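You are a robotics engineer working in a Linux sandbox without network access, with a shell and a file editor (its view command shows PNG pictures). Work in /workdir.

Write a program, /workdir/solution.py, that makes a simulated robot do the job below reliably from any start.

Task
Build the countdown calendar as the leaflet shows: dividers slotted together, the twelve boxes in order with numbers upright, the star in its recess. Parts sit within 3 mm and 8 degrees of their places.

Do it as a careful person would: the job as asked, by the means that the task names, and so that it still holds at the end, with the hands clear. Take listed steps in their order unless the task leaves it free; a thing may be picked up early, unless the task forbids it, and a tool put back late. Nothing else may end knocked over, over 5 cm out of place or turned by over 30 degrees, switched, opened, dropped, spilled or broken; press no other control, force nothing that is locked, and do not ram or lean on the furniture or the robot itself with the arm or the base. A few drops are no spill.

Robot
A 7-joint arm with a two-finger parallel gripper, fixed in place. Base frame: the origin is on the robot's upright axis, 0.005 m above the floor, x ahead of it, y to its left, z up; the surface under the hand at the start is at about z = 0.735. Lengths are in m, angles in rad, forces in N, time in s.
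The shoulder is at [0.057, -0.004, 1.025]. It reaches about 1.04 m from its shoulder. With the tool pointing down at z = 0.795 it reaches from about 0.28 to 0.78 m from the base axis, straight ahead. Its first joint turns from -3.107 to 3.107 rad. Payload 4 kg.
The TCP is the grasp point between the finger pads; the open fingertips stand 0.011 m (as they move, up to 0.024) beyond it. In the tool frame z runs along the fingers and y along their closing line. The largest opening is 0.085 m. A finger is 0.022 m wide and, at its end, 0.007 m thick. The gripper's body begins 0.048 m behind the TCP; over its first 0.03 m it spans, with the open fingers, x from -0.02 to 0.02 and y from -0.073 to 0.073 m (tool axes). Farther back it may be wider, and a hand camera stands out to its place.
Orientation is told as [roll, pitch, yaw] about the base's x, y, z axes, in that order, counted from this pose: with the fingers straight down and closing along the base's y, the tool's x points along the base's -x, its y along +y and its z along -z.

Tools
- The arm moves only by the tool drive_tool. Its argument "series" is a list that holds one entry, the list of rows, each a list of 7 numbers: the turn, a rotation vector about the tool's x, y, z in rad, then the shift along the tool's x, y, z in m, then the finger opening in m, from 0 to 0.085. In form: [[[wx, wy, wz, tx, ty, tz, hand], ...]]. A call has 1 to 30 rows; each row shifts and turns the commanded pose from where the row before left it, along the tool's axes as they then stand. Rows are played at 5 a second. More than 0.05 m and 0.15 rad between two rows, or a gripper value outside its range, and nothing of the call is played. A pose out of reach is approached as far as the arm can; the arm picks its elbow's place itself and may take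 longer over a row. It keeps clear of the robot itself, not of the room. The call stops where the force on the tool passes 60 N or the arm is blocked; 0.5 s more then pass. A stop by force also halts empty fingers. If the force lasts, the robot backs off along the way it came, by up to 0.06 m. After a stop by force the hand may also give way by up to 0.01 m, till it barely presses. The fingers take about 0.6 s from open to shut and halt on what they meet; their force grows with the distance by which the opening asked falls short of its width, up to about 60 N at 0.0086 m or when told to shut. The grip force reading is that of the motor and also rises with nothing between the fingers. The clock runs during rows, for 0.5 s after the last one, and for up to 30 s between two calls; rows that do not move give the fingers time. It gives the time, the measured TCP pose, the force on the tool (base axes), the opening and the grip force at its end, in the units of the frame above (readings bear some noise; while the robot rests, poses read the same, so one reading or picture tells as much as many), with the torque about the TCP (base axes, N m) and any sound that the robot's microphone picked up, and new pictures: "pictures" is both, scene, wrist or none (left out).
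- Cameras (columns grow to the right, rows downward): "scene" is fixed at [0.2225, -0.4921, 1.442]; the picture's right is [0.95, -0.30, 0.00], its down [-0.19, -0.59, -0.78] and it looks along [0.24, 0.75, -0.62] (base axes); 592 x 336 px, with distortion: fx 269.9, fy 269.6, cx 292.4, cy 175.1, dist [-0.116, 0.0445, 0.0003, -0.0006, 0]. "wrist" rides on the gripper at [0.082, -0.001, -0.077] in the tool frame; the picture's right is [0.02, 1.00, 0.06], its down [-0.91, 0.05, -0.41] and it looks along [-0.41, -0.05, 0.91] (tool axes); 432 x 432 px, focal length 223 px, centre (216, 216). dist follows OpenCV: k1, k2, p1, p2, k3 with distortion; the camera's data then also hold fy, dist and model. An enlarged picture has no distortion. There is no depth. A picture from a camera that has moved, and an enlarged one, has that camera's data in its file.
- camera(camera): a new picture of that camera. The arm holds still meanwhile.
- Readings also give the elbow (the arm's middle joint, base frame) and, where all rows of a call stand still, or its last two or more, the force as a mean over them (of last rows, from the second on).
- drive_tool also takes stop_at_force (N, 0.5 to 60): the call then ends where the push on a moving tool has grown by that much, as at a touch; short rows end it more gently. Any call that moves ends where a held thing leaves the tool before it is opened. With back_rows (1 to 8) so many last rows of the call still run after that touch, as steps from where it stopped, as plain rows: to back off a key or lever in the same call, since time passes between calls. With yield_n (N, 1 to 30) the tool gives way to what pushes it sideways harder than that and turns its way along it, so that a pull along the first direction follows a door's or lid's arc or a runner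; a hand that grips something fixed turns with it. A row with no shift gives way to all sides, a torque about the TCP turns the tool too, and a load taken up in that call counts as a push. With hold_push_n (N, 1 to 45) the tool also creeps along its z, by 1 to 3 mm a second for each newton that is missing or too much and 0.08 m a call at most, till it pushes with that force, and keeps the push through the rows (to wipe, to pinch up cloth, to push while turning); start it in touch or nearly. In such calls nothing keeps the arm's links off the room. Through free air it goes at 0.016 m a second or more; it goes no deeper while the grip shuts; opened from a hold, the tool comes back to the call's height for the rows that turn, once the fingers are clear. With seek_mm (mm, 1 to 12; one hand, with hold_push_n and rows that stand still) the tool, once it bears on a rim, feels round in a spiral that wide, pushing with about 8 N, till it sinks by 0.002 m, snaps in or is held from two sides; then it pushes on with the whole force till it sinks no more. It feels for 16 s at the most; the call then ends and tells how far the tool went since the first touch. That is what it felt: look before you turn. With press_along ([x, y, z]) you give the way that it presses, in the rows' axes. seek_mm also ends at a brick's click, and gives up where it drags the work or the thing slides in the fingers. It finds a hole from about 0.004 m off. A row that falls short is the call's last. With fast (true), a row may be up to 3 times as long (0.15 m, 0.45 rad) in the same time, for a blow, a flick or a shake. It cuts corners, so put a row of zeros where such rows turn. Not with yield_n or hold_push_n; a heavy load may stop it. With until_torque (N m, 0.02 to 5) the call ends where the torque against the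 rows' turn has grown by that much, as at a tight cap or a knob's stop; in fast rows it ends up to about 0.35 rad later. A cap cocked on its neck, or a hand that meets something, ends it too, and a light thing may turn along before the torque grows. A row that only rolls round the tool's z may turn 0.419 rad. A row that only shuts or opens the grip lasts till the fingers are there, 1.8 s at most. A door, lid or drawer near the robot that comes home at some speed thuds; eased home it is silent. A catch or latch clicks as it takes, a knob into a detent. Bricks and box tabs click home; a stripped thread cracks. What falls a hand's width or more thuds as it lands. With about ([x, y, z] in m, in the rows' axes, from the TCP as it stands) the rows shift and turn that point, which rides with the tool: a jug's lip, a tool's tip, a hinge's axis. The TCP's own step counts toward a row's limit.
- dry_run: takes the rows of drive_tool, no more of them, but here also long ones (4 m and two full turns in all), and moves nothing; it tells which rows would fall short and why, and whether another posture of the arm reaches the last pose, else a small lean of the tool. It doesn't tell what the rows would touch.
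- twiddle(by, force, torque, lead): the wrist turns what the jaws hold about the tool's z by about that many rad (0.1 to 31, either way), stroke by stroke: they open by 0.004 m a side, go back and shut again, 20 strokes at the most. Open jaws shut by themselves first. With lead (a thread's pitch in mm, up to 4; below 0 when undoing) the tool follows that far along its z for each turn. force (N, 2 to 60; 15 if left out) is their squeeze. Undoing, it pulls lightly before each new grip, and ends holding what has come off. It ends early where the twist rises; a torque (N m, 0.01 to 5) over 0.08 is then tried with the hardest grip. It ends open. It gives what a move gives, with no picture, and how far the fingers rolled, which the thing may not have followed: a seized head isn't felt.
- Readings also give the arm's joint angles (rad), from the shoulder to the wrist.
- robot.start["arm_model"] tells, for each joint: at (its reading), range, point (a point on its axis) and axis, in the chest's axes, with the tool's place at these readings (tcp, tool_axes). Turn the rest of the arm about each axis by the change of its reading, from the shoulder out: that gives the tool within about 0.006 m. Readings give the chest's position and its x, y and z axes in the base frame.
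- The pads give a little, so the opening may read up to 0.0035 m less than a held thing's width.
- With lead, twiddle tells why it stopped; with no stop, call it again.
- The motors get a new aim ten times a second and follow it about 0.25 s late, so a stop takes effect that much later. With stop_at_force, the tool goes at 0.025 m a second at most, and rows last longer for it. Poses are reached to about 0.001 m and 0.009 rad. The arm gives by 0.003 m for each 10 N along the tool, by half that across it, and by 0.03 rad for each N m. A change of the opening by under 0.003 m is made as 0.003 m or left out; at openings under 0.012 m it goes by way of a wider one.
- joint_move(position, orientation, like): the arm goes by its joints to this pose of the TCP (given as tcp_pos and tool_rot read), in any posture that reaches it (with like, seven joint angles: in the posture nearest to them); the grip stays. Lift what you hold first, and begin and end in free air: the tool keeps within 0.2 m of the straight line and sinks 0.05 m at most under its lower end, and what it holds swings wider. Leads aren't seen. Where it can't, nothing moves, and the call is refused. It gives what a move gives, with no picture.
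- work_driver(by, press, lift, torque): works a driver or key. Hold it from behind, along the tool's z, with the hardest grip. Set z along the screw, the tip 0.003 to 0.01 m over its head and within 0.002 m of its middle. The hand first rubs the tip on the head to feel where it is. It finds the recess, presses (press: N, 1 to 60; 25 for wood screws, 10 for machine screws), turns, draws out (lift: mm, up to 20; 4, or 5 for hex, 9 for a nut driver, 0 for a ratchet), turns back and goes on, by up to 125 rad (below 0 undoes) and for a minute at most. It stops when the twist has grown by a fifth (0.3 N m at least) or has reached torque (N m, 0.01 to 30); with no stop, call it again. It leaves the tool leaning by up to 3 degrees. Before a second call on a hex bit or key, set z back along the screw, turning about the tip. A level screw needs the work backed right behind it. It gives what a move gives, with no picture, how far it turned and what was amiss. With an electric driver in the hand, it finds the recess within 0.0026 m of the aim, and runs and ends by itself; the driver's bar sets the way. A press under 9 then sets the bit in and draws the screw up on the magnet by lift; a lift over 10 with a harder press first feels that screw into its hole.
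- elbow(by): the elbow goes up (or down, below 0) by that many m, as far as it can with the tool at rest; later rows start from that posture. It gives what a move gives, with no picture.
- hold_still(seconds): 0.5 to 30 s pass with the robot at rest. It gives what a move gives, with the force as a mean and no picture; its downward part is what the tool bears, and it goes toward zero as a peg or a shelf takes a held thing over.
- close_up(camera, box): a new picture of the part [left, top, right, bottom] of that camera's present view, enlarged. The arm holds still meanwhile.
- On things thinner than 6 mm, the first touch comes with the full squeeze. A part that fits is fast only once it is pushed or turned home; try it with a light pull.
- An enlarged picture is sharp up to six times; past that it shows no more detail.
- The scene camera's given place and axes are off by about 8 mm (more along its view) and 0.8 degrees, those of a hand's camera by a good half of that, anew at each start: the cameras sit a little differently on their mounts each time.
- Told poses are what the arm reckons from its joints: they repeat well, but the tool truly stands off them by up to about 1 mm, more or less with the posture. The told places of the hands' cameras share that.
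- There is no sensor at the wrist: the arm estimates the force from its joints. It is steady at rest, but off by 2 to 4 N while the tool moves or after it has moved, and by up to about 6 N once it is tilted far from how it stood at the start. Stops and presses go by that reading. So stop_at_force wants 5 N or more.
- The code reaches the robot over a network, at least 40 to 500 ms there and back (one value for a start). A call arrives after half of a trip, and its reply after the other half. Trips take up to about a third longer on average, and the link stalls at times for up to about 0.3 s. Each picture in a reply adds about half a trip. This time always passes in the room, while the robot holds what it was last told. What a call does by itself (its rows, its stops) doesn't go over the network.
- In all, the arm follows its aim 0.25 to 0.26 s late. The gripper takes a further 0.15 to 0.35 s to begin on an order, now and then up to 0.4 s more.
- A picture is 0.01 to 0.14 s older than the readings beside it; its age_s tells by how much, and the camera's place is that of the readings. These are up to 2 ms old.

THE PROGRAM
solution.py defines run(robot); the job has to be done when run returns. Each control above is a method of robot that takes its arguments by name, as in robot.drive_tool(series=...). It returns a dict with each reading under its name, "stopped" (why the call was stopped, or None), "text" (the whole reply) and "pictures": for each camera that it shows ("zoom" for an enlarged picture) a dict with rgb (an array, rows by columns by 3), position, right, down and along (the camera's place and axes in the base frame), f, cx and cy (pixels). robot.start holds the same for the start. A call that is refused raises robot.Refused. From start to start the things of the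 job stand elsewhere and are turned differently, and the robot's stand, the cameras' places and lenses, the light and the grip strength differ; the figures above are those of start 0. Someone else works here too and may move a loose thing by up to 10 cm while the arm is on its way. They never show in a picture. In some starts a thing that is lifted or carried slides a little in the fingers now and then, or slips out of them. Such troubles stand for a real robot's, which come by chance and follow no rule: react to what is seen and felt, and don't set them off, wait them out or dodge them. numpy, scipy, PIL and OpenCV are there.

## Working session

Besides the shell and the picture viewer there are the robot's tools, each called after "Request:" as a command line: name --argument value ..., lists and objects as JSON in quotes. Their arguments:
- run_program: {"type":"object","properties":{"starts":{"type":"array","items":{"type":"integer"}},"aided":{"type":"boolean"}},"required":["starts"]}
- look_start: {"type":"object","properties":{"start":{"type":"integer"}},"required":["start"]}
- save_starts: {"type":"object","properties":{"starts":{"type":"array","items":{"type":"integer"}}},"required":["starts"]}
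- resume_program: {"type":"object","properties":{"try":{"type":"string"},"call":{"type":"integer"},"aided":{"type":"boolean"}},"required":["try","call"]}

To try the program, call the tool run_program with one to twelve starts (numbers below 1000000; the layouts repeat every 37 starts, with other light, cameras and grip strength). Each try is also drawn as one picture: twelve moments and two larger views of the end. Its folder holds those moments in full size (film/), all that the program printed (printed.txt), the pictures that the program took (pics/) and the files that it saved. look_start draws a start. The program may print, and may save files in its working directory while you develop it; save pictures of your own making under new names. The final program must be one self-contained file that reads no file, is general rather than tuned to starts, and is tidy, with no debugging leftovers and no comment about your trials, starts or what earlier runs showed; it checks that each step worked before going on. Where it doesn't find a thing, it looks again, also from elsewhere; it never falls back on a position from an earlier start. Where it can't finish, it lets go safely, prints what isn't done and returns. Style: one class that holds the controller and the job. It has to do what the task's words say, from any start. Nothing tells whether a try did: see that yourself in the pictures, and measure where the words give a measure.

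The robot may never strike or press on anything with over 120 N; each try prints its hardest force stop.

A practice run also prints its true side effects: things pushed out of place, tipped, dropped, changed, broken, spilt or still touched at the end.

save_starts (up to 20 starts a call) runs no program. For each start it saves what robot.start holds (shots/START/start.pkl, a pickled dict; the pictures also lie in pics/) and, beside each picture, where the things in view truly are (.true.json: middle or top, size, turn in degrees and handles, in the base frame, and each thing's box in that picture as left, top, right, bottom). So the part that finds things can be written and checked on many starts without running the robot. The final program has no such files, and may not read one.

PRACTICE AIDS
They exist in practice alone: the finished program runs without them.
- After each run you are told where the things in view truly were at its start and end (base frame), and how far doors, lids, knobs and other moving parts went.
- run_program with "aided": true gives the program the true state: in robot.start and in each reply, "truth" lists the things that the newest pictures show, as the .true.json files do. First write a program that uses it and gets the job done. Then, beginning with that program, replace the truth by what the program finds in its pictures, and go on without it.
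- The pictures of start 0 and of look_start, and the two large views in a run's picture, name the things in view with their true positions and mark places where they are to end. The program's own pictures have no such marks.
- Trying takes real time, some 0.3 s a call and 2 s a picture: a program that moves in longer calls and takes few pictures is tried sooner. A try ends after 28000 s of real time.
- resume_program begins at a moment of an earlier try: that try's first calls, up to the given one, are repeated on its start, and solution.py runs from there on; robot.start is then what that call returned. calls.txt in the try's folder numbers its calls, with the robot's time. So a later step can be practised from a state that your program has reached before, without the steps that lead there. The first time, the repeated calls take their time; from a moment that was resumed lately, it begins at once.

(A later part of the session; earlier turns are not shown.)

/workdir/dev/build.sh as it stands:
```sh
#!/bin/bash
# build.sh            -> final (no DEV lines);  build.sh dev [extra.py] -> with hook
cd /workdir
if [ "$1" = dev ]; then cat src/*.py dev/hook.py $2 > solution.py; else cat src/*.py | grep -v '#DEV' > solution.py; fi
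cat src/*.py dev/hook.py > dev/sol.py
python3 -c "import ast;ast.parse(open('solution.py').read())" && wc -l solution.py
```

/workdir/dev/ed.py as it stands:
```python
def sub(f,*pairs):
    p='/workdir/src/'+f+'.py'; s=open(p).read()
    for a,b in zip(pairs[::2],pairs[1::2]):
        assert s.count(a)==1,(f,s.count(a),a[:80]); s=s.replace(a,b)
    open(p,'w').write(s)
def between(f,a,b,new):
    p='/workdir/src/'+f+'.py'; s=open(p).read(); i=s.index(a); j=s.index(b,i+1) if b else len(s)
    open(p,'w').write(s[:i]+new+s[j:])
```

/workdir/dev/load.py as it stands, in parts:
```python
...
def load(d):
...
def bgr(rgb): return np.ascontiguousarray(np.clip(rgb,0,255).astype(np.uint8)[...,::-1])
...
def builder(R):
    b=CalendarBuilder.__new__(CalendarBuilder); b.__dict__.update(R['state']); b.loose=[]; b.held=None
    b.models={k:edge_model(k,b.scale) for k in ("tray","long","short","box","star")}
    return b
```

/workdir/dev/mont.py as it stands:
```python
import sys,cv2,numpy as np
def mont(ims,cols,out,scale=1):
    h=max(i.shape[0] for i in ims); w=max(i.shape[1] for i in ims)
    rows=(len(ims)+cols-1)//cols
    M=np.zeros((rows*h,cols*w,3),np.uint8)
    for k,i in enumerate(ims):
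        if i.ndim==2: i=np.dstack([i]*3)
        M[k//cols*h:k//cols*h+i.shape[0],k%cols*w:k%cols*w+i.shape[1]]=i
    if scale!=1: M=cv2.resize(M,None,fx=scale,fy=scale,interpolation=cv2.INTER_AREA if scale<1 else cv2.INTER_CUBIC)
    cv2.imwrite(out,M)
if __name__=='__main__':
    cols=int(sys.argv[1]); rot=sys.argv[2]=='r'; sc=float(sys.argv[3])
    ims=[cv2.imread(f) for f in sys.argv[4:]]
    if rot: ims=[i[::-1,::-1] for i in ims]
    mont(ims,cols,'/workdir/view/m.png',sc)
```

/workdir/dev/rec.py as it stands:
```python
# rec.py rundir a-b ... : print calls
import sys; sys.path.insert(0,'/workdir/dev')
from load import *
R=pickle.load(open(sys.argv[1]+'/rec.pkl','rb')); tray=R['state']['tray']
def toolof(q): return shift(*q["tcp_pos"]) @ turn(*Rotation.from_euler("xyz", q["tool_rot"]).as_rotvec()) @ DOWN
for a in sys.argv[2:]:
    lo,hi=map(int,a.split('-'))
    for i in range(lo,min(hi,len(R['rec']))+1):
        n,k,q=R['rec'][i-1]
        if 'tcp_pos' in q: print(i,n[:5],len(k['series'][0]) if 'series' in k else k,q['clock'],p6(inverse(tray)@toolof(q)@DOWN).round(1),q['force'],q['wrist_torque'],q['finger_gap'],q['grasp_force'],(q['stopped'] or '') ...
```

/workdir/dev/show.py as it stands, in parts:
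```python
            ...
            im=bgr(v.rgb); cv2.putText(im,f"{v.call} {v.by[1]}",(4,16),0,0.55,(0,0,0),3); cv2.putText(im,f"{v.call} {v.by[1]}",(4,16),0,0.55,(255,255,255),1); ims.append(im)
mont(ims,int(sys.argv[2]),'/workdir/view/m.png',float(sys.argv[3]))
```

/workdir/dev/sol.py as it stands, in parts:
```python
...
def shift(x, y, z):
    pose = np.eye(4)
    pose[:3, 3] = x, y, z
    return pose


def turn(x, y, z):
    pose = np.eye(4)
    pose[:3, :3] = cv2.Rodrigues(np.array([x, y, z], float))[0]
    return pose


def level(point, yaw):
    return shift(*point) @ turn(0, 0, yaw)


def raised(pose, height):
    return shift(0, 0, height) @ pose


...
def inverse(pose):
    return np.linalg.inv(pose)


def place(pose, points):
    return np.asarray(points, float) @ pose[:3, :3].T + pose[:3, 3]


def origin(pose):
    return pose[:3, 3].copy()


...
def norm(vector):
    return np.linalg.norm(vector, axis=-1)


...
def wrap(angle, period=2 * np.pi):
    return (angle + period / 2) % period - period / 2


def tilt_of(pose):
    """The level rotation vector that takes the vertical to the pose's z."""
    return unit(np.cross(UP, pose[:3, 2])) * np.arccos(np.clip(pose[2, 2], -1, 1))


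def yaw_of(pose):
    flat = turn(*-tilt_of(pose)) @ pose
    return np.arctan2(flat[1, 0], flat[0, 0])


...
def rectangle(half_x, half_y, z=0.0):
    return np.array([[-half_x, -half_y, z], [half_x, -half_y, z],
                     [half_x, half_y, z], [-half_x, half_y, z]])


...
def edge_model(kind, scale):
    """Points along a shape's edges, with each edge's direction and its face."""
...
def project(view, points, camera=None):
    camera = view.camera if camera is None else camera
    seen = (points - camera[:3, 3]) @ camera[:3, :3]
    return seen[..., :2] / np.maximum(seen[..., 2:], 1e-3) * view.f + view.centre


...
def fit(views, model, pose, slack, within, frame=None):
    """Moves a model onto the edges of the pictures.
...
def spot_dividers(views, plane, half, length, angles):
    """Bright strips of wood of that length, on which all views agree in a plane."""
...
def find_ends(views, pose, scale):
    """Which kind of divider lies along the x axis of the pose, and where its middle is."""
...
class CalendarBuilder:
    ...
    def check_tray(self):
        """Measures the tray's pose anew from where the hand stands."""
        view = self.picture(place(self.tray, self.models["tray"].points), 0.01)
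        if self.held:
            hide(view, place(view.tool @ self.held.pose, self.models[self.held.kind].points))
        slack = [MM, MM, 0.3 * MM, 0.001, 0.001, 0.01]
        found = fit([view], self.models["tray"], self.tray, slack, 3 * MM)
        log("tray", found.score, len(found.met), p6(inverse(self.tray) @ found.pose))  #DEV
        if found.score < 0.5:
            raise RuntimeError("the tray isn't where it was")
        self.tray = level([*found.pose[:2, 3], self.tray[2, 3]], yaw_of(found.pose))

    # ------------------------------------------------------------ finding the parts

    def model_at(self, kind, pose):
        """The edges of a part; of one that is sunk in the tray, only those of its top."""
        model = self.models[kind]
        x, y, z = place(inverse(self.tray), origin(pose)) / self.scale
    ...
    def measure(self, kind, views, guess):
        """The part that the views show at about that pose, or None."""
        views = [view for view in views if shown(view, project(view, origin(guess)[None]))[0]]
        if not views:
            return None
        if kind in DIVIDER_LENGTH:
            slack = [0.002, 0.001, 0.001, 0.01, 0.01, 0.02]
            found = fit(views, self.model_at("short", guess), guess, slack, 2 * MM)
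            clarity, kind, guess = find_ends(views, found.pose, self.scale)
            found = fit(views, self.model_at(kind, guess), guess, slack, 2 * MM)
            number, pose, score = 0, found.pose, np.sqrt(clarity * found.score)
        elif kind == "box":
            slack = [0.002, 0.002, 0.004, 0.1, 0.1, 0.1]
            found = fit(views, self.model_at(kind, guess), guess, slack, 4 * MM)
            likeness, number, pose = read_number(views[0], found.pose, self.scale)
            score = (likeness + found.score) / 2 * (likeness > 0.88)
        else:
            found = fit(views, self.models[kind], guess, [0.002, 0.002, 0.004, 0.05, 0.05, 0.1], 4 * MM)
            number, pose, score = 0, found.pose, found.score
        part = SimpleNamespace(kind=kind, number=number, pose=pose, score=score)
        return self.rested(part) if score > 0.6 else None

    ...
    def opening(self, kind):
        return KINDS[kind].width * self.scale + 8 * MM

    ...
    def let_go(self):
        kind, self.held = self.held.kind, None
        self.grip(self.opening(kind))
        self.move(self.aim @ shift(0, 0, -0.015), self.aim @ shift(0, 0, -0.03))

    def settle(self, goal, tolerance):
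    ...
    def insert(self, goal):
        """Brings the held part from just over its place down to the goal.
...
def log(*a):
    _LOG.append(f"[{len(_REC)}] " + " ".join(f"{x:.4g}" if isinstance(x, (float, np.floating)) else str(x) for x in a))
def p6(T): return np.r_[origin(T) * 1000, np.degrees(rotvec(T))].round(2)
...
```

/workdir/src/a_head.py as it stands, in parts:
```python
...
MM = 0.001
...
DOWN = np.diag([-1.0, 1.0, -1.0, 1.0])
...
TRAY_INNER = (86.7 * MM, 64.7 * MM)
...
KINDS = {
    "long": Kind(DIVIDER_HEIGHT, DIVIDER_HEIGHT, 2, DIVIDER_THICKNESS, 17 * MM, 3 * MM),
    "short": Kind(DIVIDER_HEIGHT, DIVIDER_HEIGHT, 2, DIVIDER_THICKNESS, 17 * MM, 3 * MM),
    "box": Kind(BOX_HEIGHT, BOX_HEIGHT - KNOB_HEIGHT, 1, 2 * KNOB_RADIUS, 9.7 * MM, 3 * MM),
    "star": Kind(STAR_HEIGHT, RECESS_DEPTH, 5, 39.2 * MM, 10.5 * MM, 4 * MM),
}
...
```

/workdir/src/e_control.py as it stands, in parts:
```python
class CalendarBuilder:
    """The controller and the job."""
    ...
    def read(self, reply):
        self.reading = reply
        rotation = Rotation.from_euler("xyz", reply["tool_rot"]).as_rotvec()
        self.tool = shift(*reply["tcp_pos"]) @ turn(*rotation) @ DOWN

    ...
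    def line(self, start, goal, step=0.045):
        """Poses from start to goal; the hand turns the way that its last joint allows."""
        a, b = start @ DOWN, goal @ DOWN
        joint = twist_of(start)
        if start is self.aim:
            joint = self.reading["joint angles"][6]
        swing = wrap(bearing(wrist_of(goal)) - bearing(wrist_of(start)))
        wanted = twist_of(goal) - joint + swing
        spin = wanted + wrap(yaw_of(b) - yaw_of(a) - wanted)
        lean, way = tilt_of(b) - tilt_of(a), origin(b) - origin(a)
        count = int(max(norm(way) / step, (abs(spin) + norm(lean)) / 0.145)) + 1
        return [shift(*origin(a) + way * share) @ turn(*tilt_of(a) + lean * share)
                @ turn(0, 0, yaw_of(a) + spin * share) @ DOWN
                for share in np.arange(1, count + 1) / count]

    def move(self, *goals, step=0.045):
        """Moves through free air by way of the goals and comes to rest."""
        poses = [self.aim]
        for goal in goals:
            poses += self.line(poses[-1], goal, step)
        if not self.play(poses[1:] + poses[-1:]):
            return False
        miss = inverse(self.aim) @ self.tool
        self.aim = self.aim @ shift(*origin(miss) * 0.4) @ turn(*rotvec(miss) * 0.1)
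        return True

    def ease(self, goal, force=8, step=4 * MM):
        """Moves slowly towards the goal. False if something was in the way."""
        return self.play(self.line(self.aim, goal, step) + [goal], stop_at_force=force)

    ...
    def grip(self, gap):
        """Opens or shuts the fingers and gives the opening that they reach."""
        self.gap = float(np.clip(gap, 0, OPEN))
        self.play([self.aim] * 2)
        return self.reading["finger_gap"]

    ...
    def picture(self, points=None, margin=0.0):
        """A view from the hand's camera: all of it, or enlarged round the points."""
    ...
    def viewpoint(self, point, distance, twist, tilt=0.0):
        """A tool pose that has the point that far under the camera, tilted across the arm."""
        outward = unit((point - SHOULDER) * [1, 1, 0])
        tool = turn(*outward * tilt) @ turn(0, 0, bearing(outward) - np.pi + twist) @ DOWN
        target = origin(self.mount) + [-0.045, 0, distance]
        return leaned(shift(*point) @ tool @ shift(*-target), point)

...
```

```bash
cd /workdir && for k in 69 49; do grep -E "^\[4[0-2]\]" runs/014_start$k/log.txt | grep -v "loose box" | cut -c1-150; done; echo; grep -E "^\[(5[6-9]|6[0-9]|70)\]" runs/014_start56/log.txt | cut -c1-170; python3 dev/rec.py runs/014_start56 58-70; cat > dev/show2.py <<'E'
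# show2.py runprefix cols scale start:call[-call] ...
import sys; sys.path.insert(0,'/workdir/dev')
from load import *
ims=[]
for a in sys.argv[4:]:
    k,c=a.split(':'); R,vs=load(f'/workdir/runs/{sys.argv[1]}_start{k}')
    for c in c.split(','):
        lo,hi=(map(int,c.split('-')) if '-' in c else (int(c),int(c)))
        for v in vs:
            if lo<=v.call<=hi and v.file:
                im=bgr(v.rgb); t=f"{k}:{v.call} {v.by[1]}"; cv2.putText(im,t,(4,18),0,0.65,(0,0,0),3); cv2.putText(im,t,(4,18),0,0.65,(255,255,255),1); ims.append(im)
mont(ims,int(sys.argv[2]),'/workdir/view/m.png',float(sys.argv[3]))
E
python3 dev/show2.py 014 4 0.8 69:42 49:42 56:63-70 58:68-76 41:68-76
```

```text
[40] loose star 0 1 [354.87  64.37 -15.26   0.     0.    16.1 ]
[40] loose short 0 0.9124 [228.94 104.82  -3.82   0.     0.     2.66]
[40] loose short 0 0.9195 [215.97  64.97  -3.82   0.     0.     0.45]
[40] loose short 0 0.8521 [214.79  33.72  -2.86   3.7   -0.03  -0.02]
[40] loose long 0 0.8464 [-209.62  124.75   -3.82    0.      0.    174.18]
[40] loose long 0 0.7499 [-224.36   56.74   -3.82    0.      0.     -0.01]
[40] ===== long 0
[40] grasp 1.204 1.22 [ 0.   0.   7.6  0.   0.  -0. ] 0.8175
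[42] look long ('long', 0, np.float64(0.82), array([14.55, 68.66,  0.  ,  0.  ,  0.  , -5.75]))
[42] TROUBLE it isn't where it was seen [-188.45   50.92   90.41    0.11   -0.11    0.2 ]
[40] loose star 0 1 [382.95  28.88 -21.14   0.     0.    26.09]
[40] loose short 0 0.9313 [213.37  76.48  -3.79   0.     0.     0.02]
[40] loose short 0 0.9083 [213.44  33.81  -3.85  -3.11   0.06   0.03]
[40] loose short 0 0.8556 [200.79 105.58  -3.79   0.     0.     4.39]
[40] loose long 0 0.8217 [-218.62   72.1    -3.79    0.      0.      3.08]
[40] loose long 0 0.8292 [-221.29   98.45   -3.79    0.      0.     -0.24]
[40] ===== long 0
[40] grasp 0.3911 1.266 [0.   0.   7.73 0.   0.   0.  ] 0
[42] TROUBLE it isn't where it was seen [-181.46   67.04   86.      0.      0.      3.04]

[56] look long ('long', 0, np.float64(0.77), array([-0.51, -0.37,  0.02, -0.  , -0.08, -0.05]))
[56] ===== long 0
[56] grasp 1.794 -1.809 [-36.47   0.     9.36   0.    -8.59   0.  ] 0
[58] look long ('long', 0, np.float64(0.84), array([ 1.48, -0.02,  0.  ,  0.  ,  0.  ,  0.08]))
[58] grasp 1.794 -1.81 [-36.47   0.     9.36  -0.    -8.59  -0.  ] 0
[61] gripped 0.009378 24.6 [-0.3, 0.1, 2.3] [ 0.41 -0.    0.22  0.16  0.11 -0.11]
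[64] slides [0.95, 0.83, 0.65] [array([-35.13,  -0.27,  14.35]), array([-34.53,  -0.61,  18.25]), array([-33.94,  -0.76,  22.21])]
[64] hold 0.9487 37 [-0.0309 -0.2671 -0.0632] [0.0083 0.0074 0.1507] [-35.1279  -0.2671  14.349 ]
[68] grasp 0.4645 1.522 [0. 0. 8. 0. 0. 0.] 0
[70] TROUBLE it isn't where it was seen [ 34.78 -68.78 120.16  -0.11  -0.     0.08]
59 drive 4 97.8 [-161.9  118.4   28.8   13.2   -0.6  177.7] [-1.0, -1.1, 0.8] [0.32, -0.24, -0.02] 0.0109 0.1  
60 drive 7 99.7 [-164.4  118.3    5.3   13.2   -0.5  177.6] [-0.3, 0.1, 2.0] [-0.17, -0.22, 0.15] 0.0109 0.1  
61 drive 2 101.1 [-164.4  118.3    5.4   13.2   -0.5  177.6] [-0.3, 0.1, 2.3] [-0.17, -0.2, 0.13] 0.0028 24.6  
62 drive 3 102.2 [-164.4  118.    17.7   13.2   -0.5  177.6] [-1.3, -0.4, -0.4] [0.07, -0.28, -0.21] 0.0028 24.5  
63 drive 29 108.6 [-36.2 -66.   54.6   0.1  -8.4   0.1] [0.6, -3.0, 0.6] [0.46, -0.05, 0.21] 0.0028 24.7  
65 drive 2 109.7 [-37.3 -65.5  52.8   0.1  -8.4   0.1] [1.1, -2.4, 0.9] [0.39, -0.06, 0.13] 0.0028 25.1  
66 drive 12 112.6 [-36.8 -65.4  37.3   0.1  -8.5   0.4] [-1.1, -2.3, 3.4] [0.24, -0.35, 0.14] 0.0028 25.4  
67 drive 2 114.2 [-37.  -65.6  36.7   0.1  -8.5   0.4] [-0.2, -0.9, 1.8] [0.11, -0.11, 0.14] 0.0109 0.0  
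68 drive 3 115.3 [-40.4 -65.7  66.4   0.1  -8.5   0.4] [-0.9, -0.4, -0.6] [0.17, -0.27, 0.17] 0.0109 0.0  
69 drive 4 116.8 [ 35.  -68.7 120.2  -0.1  -0.    0.3] [-1.3, -0.1, 0.3] [-0.05, -0.33, 0.04] 0.0849 0.0  
```

View /workdir/view/m.png

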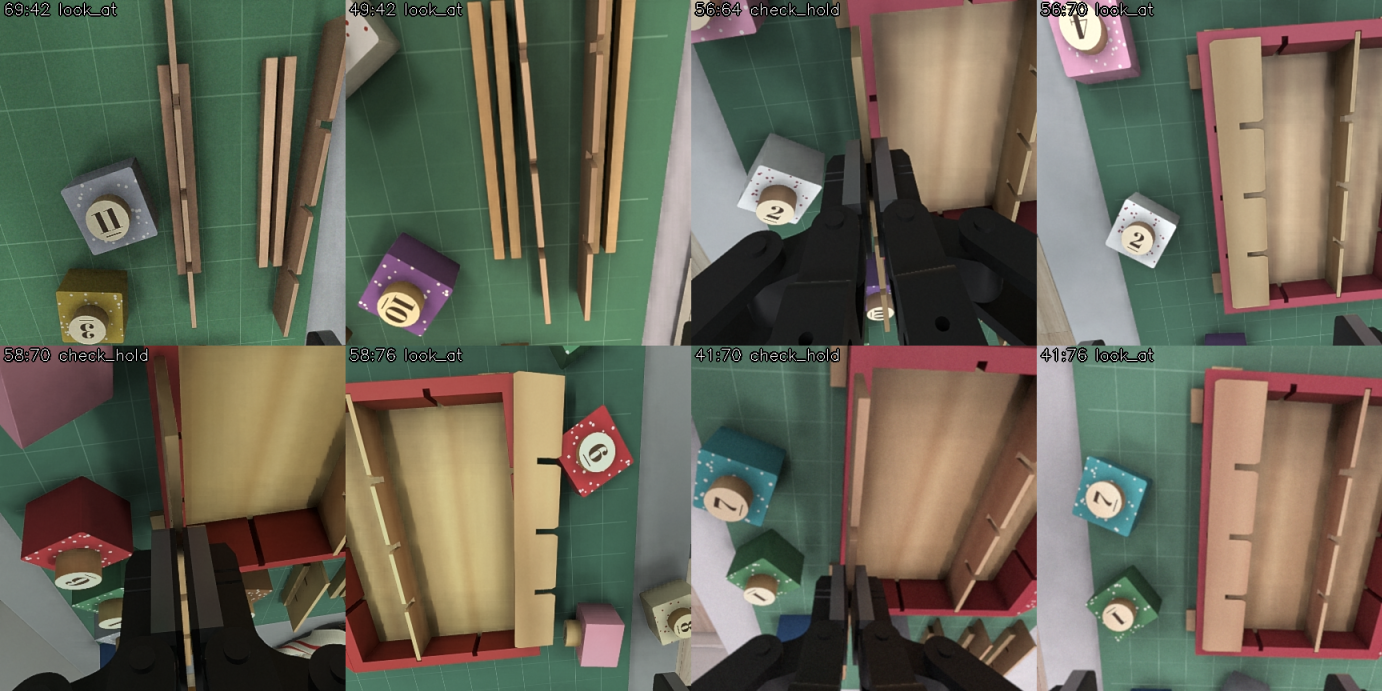

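```bash
cd /workdir && for a in "40 56-62" "40 274-279" "57 56-62" "48 95-99" "58 62-69"; do set -- $a; echo "## $1"; grep -E "grasp|STOP" runs/014_start$1/log.txt | awk -F'[][]' -v r=$2 'BEGIN{split(r,a,"-")} $2>=a[1] && $2<=a[2]' | cut -c1-170 | tail -2; python3 dev/rec.py runs/014_start$1 $2 | tail -3; done; grep -E "^\[(70|80)\] found (long|short)" runs/014_start57/log.txt;  grep -E "loose long" runs/014_start57/log.txt; grep -E "(loose|found) box 10" runs/014_start40/log.txt; grep -E "(loose|found) (box 10|star)" runs/014_start48/log.txt; python3 dev/show2.py 014 4 0.8 40:58,66,68,285 57:58,68,72 48:85,319,377 58:64,70
```

```text
## 40
[57] grasp 1.885 -1.806 [ 75.5    0.     8.38  13.49  -0.   179.49] 0
[62] STOP stopped in row 4: the held thing left the tool; the commanded pose is now the measured one [0.5, -0.4, -0.1] 0
60 drive 2 103.3 [-157.1  114.8    4.6   14.     3.1  179.4] [1.2, 0.5, 2.0] [0.14, -0.46, 0.04] 0.0028 29.4  
61 drive 3 104.6 [-156.7  114.4   15.9   13.9    3.4  179.4] [0.6, 1.2, 0.7] [-0.11, -0.16, 0.09] 0.0028 29.7  
62 drive 28 106.1 [-152.9  103.3   79.2  -12.     0.3 -168.7] [0.5, -0.4, -0.1] [0.11, -0.12, -0.09] 0.0 26.9 stopped in row 4: the held thing left the tool; the commande 
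## 40
[274] grasp 0.1111 -0.8375 [  0.     0.    14.21   0.     0.   -45.  ] 0
[279] STOP stopped in row 7: the held thing left the tool; the commanded pose is now the measured one [0.0, -0.7, -0.8] 0.0189
277 drive 2 434.5 [-242.6  -41.5   22.    -0.     0.2 -108.6] [1.9, -0.5, -1.1] [0.06, 0.18, 0.1] 0.0211 11.5  
278 drive 3 435.7 [-243.   -41.2   34.2   -0.     0.2 -108.6] [-0.6, 0.7, -0.3] [0.01, -0.21, 0.03] 0.0211 11.2  
279 drive 11 437.5 [-106.4  -43.2   77.8   -0.2    0.3  -69.1] [0.0, -0.7, -0.8] [0.17, -0.07, 0.06] 0.0189 0.1 stopped in row 7: the held thing left the tool; the commande 
## 57
[57] grasp 0.3944 1.289 [ 0.    0.    7.91 -0.   -0.   -0.  ] 0
[62] STOP stopped in row 4: the held thing left the tool; the commanded pose is now the measured one [2.1, 0.4, 1.7] 0
60 drive 2 104.4 [-219.5  106.7    4.9    2.2   -0.4   -0.3] [-0.7, 0.1, 1.2] [0.21, 0.2, -0.12] 0.0028 70.8  
61 drive 3 105.6 [-219.2  107.6   16.8    2.3   -0.4   -0.3] [1.0, 1.0, 0.7] [0.03, 0.11, -0.07] 0.0028 70.3  
62 drive 26 106.8 [-206.4  100.6   79.     2.     0.2  -10.3] [2.1, 0.4, 1.7] [0.09, 0.44, -0.2] 0.0 57.0 stopped in row 4: the held thing left the tool; the commande 
## 48
[95] grasp 1.42 1.292 [ 51.68   0.     6.9    0.     0.   180.  ] 0
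97 drive 7 157.6 [-48.9 -94.2   3.4  -0.3  -0.1  -1.4] [-0.7, 0.0, 3.1] [-0.1, 0.12, 0.09] 0.0107 0.3  
98 drive 2 159.0 [-49.2 -89.1   9.9   0.7   0.1  -1.6] [2.6, 1.5, 13.8] [-0.45, -0.17, 0.15] 0.0027 48.8  
99 drive 3 160.2 [-49.1 -94.9  14.8  -0.1  -0.1  -1.5] [-0.6, -0.3, -0.5] [-0.08, -0.03, -0.01] 0.0027 48.4  
## 58
[63] grasp 5.729 -1.58 [  46.78   -3.09    9.6   -44.36   14.58 -171.29] 0
67 drive 3 115.3 [-187.7  111.7   16.5  -44.7    9.3 -172.3] [0.1, -0.2, -0.6] [-0.13, 0.09, -0.21] 0.0027 20.4  
68 drive 30 122.1 [-51.5 -64.8  77.7   4.4 -26.   -6.6] [0.9, 1.8, 1.5] [-0.27, 0.23, -0.06] 0.0027 19.4  
69 drive 3 123.4 [-46.6 -71.6  56.9   2.9 -28.5  -0.7] [1.2, 1.6, 2.4] [-0.27, 0.28, 0.13] 0.0027 19.7  
[70] found long 0 0.8943 [-219.59  109.07   -3.74    0.      0.     -0.18]
[80] found long 0 0.8345 [-219.5   109.05   -3.74    0.      0.     -0.2 ]
[39] loose long 0 0.9076 [-220.63   56.77   -3.74    0.      0.     -0.  ]
[39] loose long 0 0.855 [-220.88  108.23   -3.04    2.58   -0.09   -0.05]
[39] loose box 10 0.9888 [-243.54  -41.37    7.91    0.      0.    -63.7 ]
[70] found box 10 0.979 [-243.46  -41.92    7.91    0.      0.    -63.44]
[287] found box 10 0.9853 [-152.85  -42.78    7.91    0.      0.    -36.37]
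[39] loose star 0 1 [325.5   -6.09 -15.93   0.     0.    16.21]
[39] loose box 10 0.9487 [ 224.39 -129.71    7.96   -0.     -0.   -111.99]
[93] found box 10 0.8478 [ 217.62 -129.67   20.67    0.04   -2.7  -112.45]
[327] found star 0 1 [325.53  -8.13 -15.93   0.     0.    15.95]
[327] found box 10 0.9814 [ 224.   -131.71    7.96   -0.     -0.   -111.94]
[327] found star 0 0.7045 [297.46 -20.33  20.35  -0.53   6.25  16.3 ]
[385] found star 0 1 [325.52  -7.75 -15.93   0.     0.    15.91]
```

View /workdir/view/m.png

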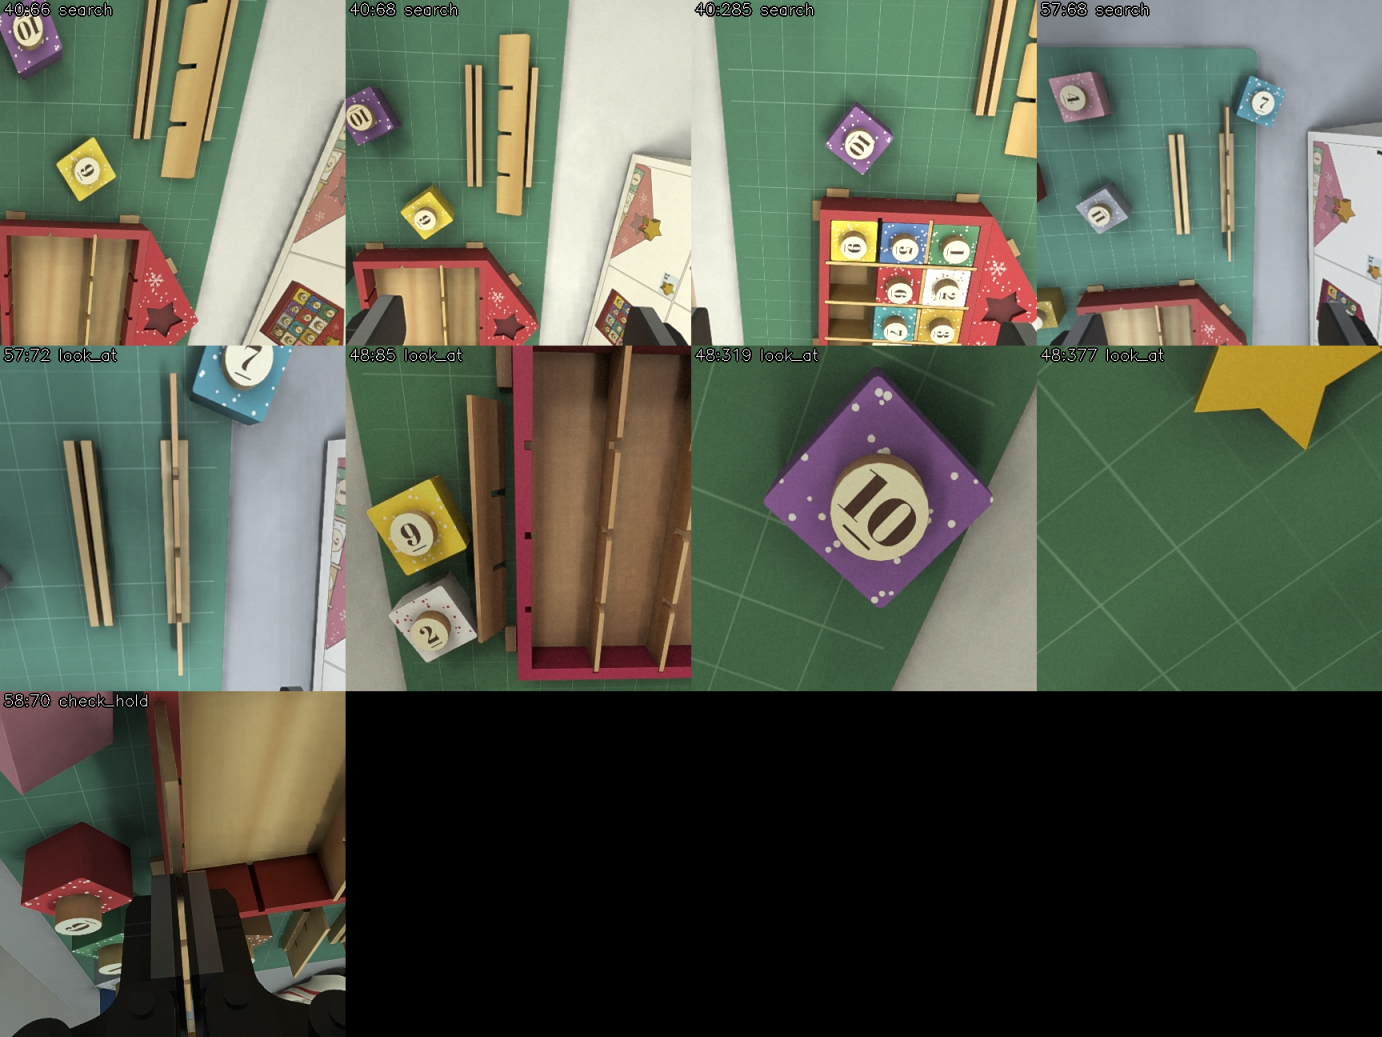

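```bash
cd /workdir
cat > dev/mkres.py <<'E'
# mkres.py rundir body.py -> /tmp/x.py : embeds the run's state, body defines _main(b)
import sys,pickle,base64
R=pickle.load(open(sys.argv[1]+'/rec.pkl','rb'))
blob=base64.b64encode(pickle.dumps(dict(state=R['state'],extra=R['extra']))).decode()
open('/tmp/x.py','w').write(f'''
import base64
_OLD=_pk.loads(base64.b64decode("{blob}"))
def _restore(b):
    b.__dict__.update(_OLD["state"]); b.models={{k:edge_model(k,b.scale) for k in ("tray","long","short","box","star")}}
_init=CalendarBuilder.__init__
def _i(self,robot):
    robot.start=dict(robot.start); robot.start["pictures"]=robot.r.camera(camera="wrist")["pictures"]; _init(self,robot); _restore(self)
CalendarBuilder.__init__=_i
'''+open(sys.argv[2]).read())
E
cat > /tmp/body.py <<'E'
def _main(b):
    h=[h for h in _OLD["extra"]["hold"]][1]
    pose=h[3]; b.gap=0.0
    target=b.tray@shift(0,-(TRAY_INNER[1]+6*MM)*b.scale,0.03*b.scale)
    if abs(wrap(yaw_of(target)-yaw_of(b.tool@pose)))>1: target=target@turn(0,0,np.pi)
    goal=target@inverse(pose)
    def snap(): b.picture(place(target,rectangle(0.05,0.02)),0.0)
    b.move(raised(goal,6*MM))
    for dz,gap in ((1.0,0.0065),(0,0.0065),(-1.0,0.0065),(1.0,0.011),(-1.0,0.011)):
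        b.move(raised(goal,dz*MM),step=0.002); log("down",dz,gap,p6(inverse(goal)@b.tool),b.reading["force"])
        b.grip(gap); log("open",p6(inverse(goal)@b.tool),b.reading["force"],b.reading["finger_gap"]); snap()
        b.move(raised(goal,0.025),step=0.005); snap()
        b.gap=0.011; b.move(raised(goal,0.025)); b.ease(goal); print(b.grip(0.0)); b.move(raised(goal,6*MM))
E
python3 dev/mkres.py runs/014_start56 /tmp/body.py && dev/build.sh dev /tmp/x.py; sed -n 62,66p runs/014_start56/calls.txt | cut -c1-120
```

```text
1239 solution.py
62 102.2 s drive_tool
63 108.6 s drive_tool
64 108.7 s close_up
65 109.7 s drive_tool
66 112.6 s drive_tool
```

Request:
resume_program --try "014_start56" --call 64

```text
start 56: the program ran to its end; ended at 163 s after 47 calls; force stops 0; side effects: count long is still touched; picture: runs/015_start56/film.png
truly, at the start (base frame, m): long divider middle [0.393, 0.604, 0.767], turned 131.0 degrees; long divider middle [0.454, 0.632, 0.767], turned 128.0 degrees; short divider middle [0.667, 0.268, 0.767], turned 130.0 degrees; short divider middle [0.686, 0.291, 0.767], turned 131.0 degrees; short divider middle [0.718, 0.318, 0.767], turned 131.0 degrees; green countdown box middle [0.568, 0.149, 0.772], turned 125.0 degrees; white countdown box middle [0.415, 0.307, 0.772], turned 5.0 degrees; gold countdown box middle [0.309, 0.594, 0.772], turned 98.0 degrees; pink countdown box middle [0.336, 0.39, 0.772], turned -136.0 degrees; blue countdown box middle [0.392, 0.497, 0.772], turned 17.0 degrees; red countdown box middle [0.603, 0.213, 0.772], turned 114.0 degrees; teal countdown box middle [0.174, 0.516, 0.77], turned -37.0 degrees; cream countdown box middle [0.816, 0.276, 0.767], turned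 58.0 degrees; yellow countdown box middle [0.285, 0.532, 0.772], turned -123.0 degrees; purple countdown box middle [0.533, 0.243, 0.772], turned -55.0 degrees; silver countdown box middle [0.324, 0.457, 0.772], turned 103.0 degrees
truly, at the end (base frame, m): long divider middle [0.508, 0.415, 0.77], turned 131.0 degrees; long divider middle [0.441, 0.36, 0.804], turned -50.0 degrees; short divider middle [0.666, 0.268, 0.767], turned 130.0 degrees; short divider middle [0.686, 0.291, 0.767], turned 131.0 degrees; short divider middle [0.717, 0.318, 0.767], turned 131.0 degrees; green countdown box middle [0.568, 0.149, 0.772], turned 125.0 degrees; white countdown box middle [0.415, 0.306, 0.772], turned 5.0 degrees; gold countdown box middle [0.309, 0.594, 0.772], turned 98.0 degrees; pink countdown box middle [0.336, 0.39, 0.772], turned -136.0 degrees; blue countdown box middle [0.391, 0.497, 0.772], turned 17.0 degrees; teal countdown box middle [0.173, 0.515, 0.769], turned -38.0 degrees; cream countdown box middle [0.816, 0.276, 0.767], turned 58.0 degrees; yellow countdown box middle [0.285, 0.532, 0.772], turned -123.0 degrees; purple countdown box middle [0.533, 0.243, 0.772], turned -54.0 degrees; silver countdown box middle [0.324, 0.456, 0.772], turned 104.0 degrees; green project board middle [0.489, 0.398, 0.755], turned -49.0 degrees
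0.0028
0.0028
0.0028
0.0028
0.0028
```

```bash
cd /workdir && cat runs/015_start56/log.txt | cut -c1-150; python3 dev/show2.py 015 5 0.7 56:0-50
```

```text
[2] down 1 0.0065 [ 0.   -0.39 -1.06  0.01 -0.34  0.06] [0.5, -0.7, -0.7]
[3] open [-0.03 -0.39 -1.25  0.01 -0.34  0.06] [0.6, -0.5, -0.6] 0.0059
[11] down 0 0.0065 [-0.28  0.43 -0.   -0.14  0.18  0.17] [0.9, -0.6, 0.9]
[12] open [-0.15  0.27 -0.02 -0.07 -0.22 -0.45] [-0.7, -0.5, 0.3] 0.0068
[20] down -1 0.0065 [ 0.45 -0.05  0.29  0.01 -0.22  0.06] [0.8, -2.2, 2.9]
[21] open [-0.04 -0.49  1.58  0.01  0.06  0.06] [0.0, -0.4, -0.6] 0.0065
[29] down 1 0.011 [-0.25 -0.43 -0.31  0.01  0.06  0.06] [0.8, -1.2, 0.9]
[30] open [-0.19 -0.37 -0.42  0.01  0.06  0.06] [0.8, -1.2, 0.8] 0.0109
[38] down -1 0.011 [0.38 0.16 0.2  0.01 0.06 0.06] [-0.3, -0.8, 2.9]
[39] open [ 0.48 -0.04  1.5   0.01  0.06  0.06] [-0.2, 0.3, 1.2] 0.0109
[46] real time 50.36 cpu 0.4952
```

View /workdir/view/m.png

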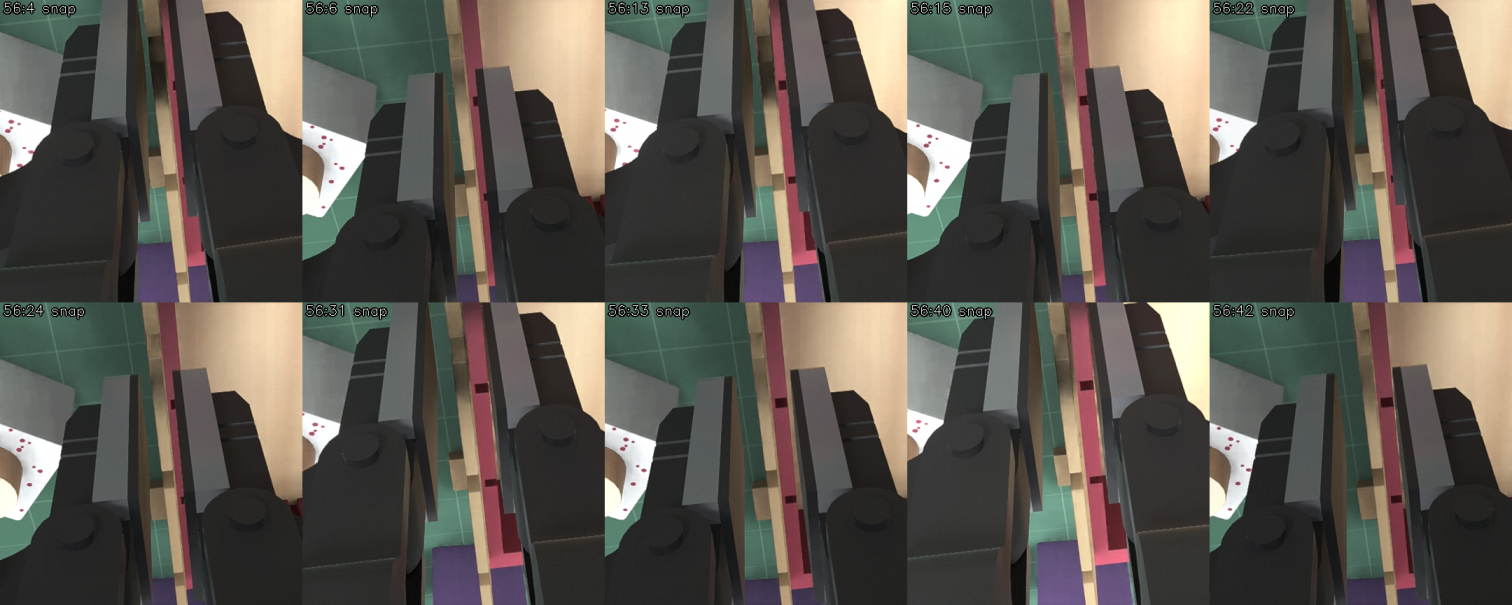

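```bash
cd /workdir && python3 - <<'E'
import pickle,numpy as np
R=pickle.load(open('runs/014_start56/rec.pkl','rb'))
rows=[R['rec'][i-1][1]['series'] for i in (67,68,69)]
print(rows)
open('/tmp/body.py','w').write(f'''
def _main(b):
    target=b.tray@shift(0,-(TRAY_INNER[1]+6*MM)*b.scale,0.03*b.scale)
    def snap(): b.picture(place(target,rectangle(0.09,0.02)),0.0)
    snap()
    for s in {rows}:
        b.read(b.robot.drive_tool(series=s)); snap()
''')
E
python3 dev/mkres.py runs/014_start56 /tmp/body.py && dev/build.sh dev /tmp/x.py
```

```text
[[[[0.0, -0.0, 0.0, -0.0, 0.0, -0.0, 0.0108], [0.0, -0.0, 0.0, -0.0, 0.0, -0.0, 0.0108]]], [[[-0.0, 0.0, 0.0, -0.0, 0.0, -0.015, 0.0108], [-0.0, 0.0, 0.0, -0.0, 0.0, -0.015, 0.0108], [-0.0, 0.0, 0.0, 0.0, 0.0, 0.0, 0.0108]]], [[[-0.0, 0.0, 0.0, -0.0017, 0.0, -0.0117, 0.085], [0.0002, 0.074, 0.0013, -0.0404, -0.0018, -0.0149, 0.085], [0.0003, 0.0741, 0.0014, -0.0392, -0.0018, -0.0179, 0.085], [-0.0, -0.0, -0.0, -0.0, 0.0, -0.0, 0.085]]]]
1233 solution.py
```

Request:
resume_program --try "014_start56" --call 66

```text
start 56: the program ran to its end; ended at 117 s after 8 calls; force stops 0; side effects: none; picture: runs/016_start56/film.png
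truly, at the start (base frame, m): long divider middle [0.393, 0.604, 0.767], turned 131.0 degrees; long divider middle [0.454, 0.632, 0.767], turned 128.0 degrees; short divider middle [0.667, 0.268, 0.767], turned 130.0 degrees; short divider middle [0.686, 0.291, 0.767], turned 131.0 degrees; short divider middle [0.718, 0.318, 0.767], turned 131.0 degrees; green countdown box middle [0.568, 0.149, 0.772], turned 125.0 degrees; white countdown box middle [0.415, 0.307, 0.772], turned 5.0 degrees; gold countdown box middle [0.309, 0.594, 0.772], turned 98.0 degrees; pink countdown box middle [0.336, 0.39, 0.772], turned -136.0 degrees; blue countdown box middle [0.392, 0.497, 0.772], turned 17.0 degrees; red countdown box middle [0.603, 0.213, 0.772], turned 114.0 degrees; teal countdown box middle [0.174, 0.516, 0.77], turned -37.0 degrees; cream countdown box middle [0.816, 0.276, 0.767], turned 58.0 degrees; yellow countdown box middle [0.285, 0.532, 0.772], turned -123.0 degrees; purple countdown box middle [0.533, 0.243, 0.772], turned -55.0 degrees; silver countdown box middle [0.324, 0.457, 0.772], turned 103.0 degrees
truly, at the end (base frame, m): long divider middle [0.508, 0.415, 0.77], turned 131.0 degrees; long divider middle [0.443, 0.359, 0.798], turned -49.0 degrees; short divider middle [0.666, 0.268, 0.767], turned 130.0 degrees; short divider middle [0.686, 0.291, 0.767], turned 131.0 degrees; short divider middle [0.717, 0.318, 0.767], turned 131.0 degrees; green countdown box middle [0.568, 0.149, 0.772], turned 125.0 degrees; white countdown box middle [0.415, 0.306, 0.772], turned 5.0 degrees; gold countdown box middle [0.309, 0.594, 0.772], turned 98.0 degrees; pink countdown box middle [0.336, 0.39, 0.772], turned -136.0 degrees; blue countdown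 box middle [0.391, 0.497, 0.772], turned 17.0 degrees; red countdown box middle [0.603, 0.213, 0.772], turned 114.0 degrees; teal countdown box middle [0.174, 0.515, 0.769], turned -38.0 degrees; cream countdown box middle [0.816, 0.276, 0.767], turned 58.0 degrees; yellow countdown box middle [0.285, 0.532, 0.772], turned -123.0 degrees; purple countdown box middle [0.533, 0.243, 0.772], turned -54.0 degrees; silver countdown box middle [0.324, 0.456, 0.772], turned 104.0 degrees
```

```bash
cd /workdir && python3 dev/show2.py 016 4 0.9 56:0-50
```

```text
(no output)
```

View /workdir/view/m.png

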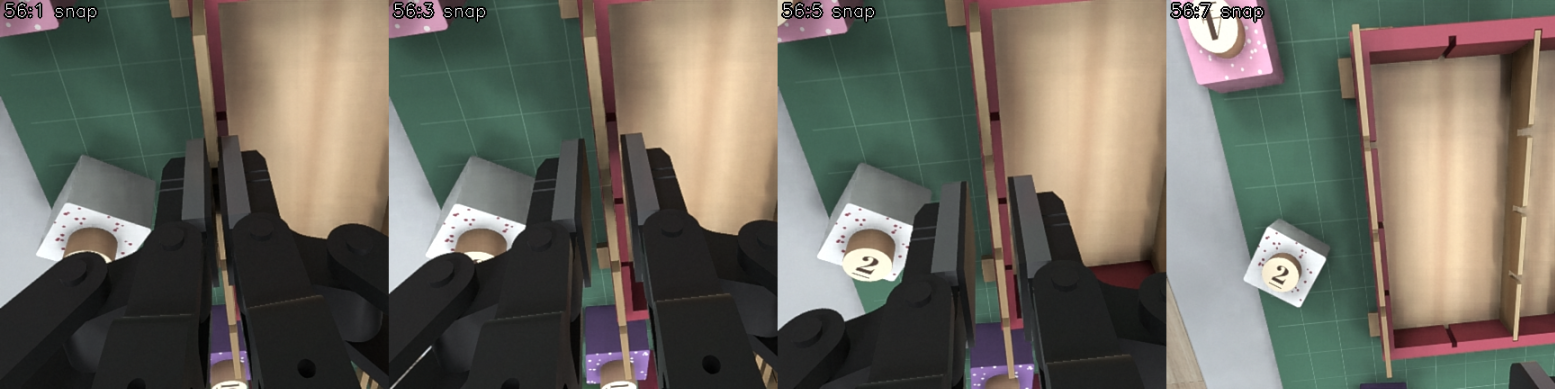

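```bash
cd /workdir && cat > /tmp/e.py <<'E'
import sys; sys.path.insert(0,'/workdir/dev')
from ed import *
sub('e_control','[-0.045, 0, distance]','[-0.075, 0, distance]')
between('e_control','        lean, way = tilt_of(b)','    def move(','''        if self.held:
            first, last = (tilt_of(turn(0, 0, -yaw_of(end)) @ end) for end in (a, b))
        else:
            first, last = tilt_of(a), tilt_of(b)
        way = origin(b) - origin(a)
        count = int(max(norm(way) / step, (abs(spin) + norm(last - first)) / 0.145)) + 1
        poses = []
        for share in np.arange(1, count + 1) / count:
            lean, yaw = turn(*first + (last - first) * share), turn(0, 0, yaw_of(a) + spin * share)
            attitude = yaw @ lean if self.held else lean @ yaw
            poses.append(shift(*origin(a) + way * share) @ attitude @ DOWN)
        return poses

''')
sub('g_job','''        self.grip(self.opening(kind))
        self.move(self.aim @ shift(0, 0, -0.015), self.aim @ shift(0, 0, -0.03))
''','''        self.grip(KINDS[kind].width * self.scale + 3.5 * MM)
        self.move(self.aim, self.aim @ shift(0, 0, -0.03), step=8 * MM)
''')
sub('f_find','number, pose, score = 0, found.pose, found.score\n','number, pose, score = 0, found.pose, found.score ** 2\n')
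E
python3 /tmp/e.py; dev/build.sh dev; cat > /tmp/a.py <<'E'
import sys; sys.path.insert(0,'/workdir/dev')
from load import *
R,vs=load('runs/014_start57'); b=builder(R)
v=[v for v in vs if v.call==72][0]
g=b.tray@level([-0.21959,0.10907,-0.00374],0)
S=spot_dividers([v],g,0.01,0.136*b.scale,range(-4,5))
for s in S[:4]:
    slack = [0.002, 0.001, 0.001, 0.01, 0.01, 0.02]
    f=fit([v],b.models['short'],s.pose,slack,2*MM); c,k,p=find_ends([v],f.pose,b.scale); f2=fit([v],b.models[k],p,slack,2*MM)
    print(s.score,p6(inverse(g)@s.pose),f.score,c,k,f2.score,p6(inverse(g)@f2.pose))
print(len(S), project(v,place(g,[[-.084,0,0],[.084,0,0]])))
E
python3 /tmp/a.py; grep -E "^\[(72|82)\]" runs/014_start57/log.txt | cut -c1-150
```

```text
1224 solution.py
0.6514378 [ -4.5 -52.5   0.    0.    0.    0. ] 0.11282051282051282 0.18811856556850104 short 0.1377551020408163 [-18.41 -52.64   0.12  -0.07   0.05   1.67]
0.50828457 [ -6.  -43.5   0.    0.    0.    0. ] 0.46226415094339623 0.16526347576380077 short 0.4594594594594595 [-18.55 -42.82   0.09  -0.01  -0.06  -0.12]
0.43782532 [-3.  -7.5  0.   0.   0.   0. ] 0.7555555555555555 0.4574629298308851 short 0.7777777777777778 [-18.27  -6.68  -0.15   0.    -0.05  -0.11]
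0.35498357 [-4.5  4.5  0.   0.   0.   0. ] 0.5555555555555556 0.3999342769061238 short 0.5777777777777777 [-18.22   4.09  -0.2   -0.02  -0.04  -0.11]
22 [[218.6346  35.135 ]
 [228.4393 411.0778]]
[72] look long ('short', 0, np.float64(0.61), array([-18.31,  -5.61,   0.  ,   0.  ,   0.  ,   0.08]))
[72] TROUBLE it isn't where it was seen [-179.76  102.19   88.04    0.23   -0.29   -0.21]
[82] look long ('long', 0, np.float64(0.78), array([0.27, 0.27, 0.  , 0.  , 0.  , 0.04]))
[82] grasp 0.3959 1.295 [ 0.    0.    7.91  0.    0.   -0.  ] 0
```

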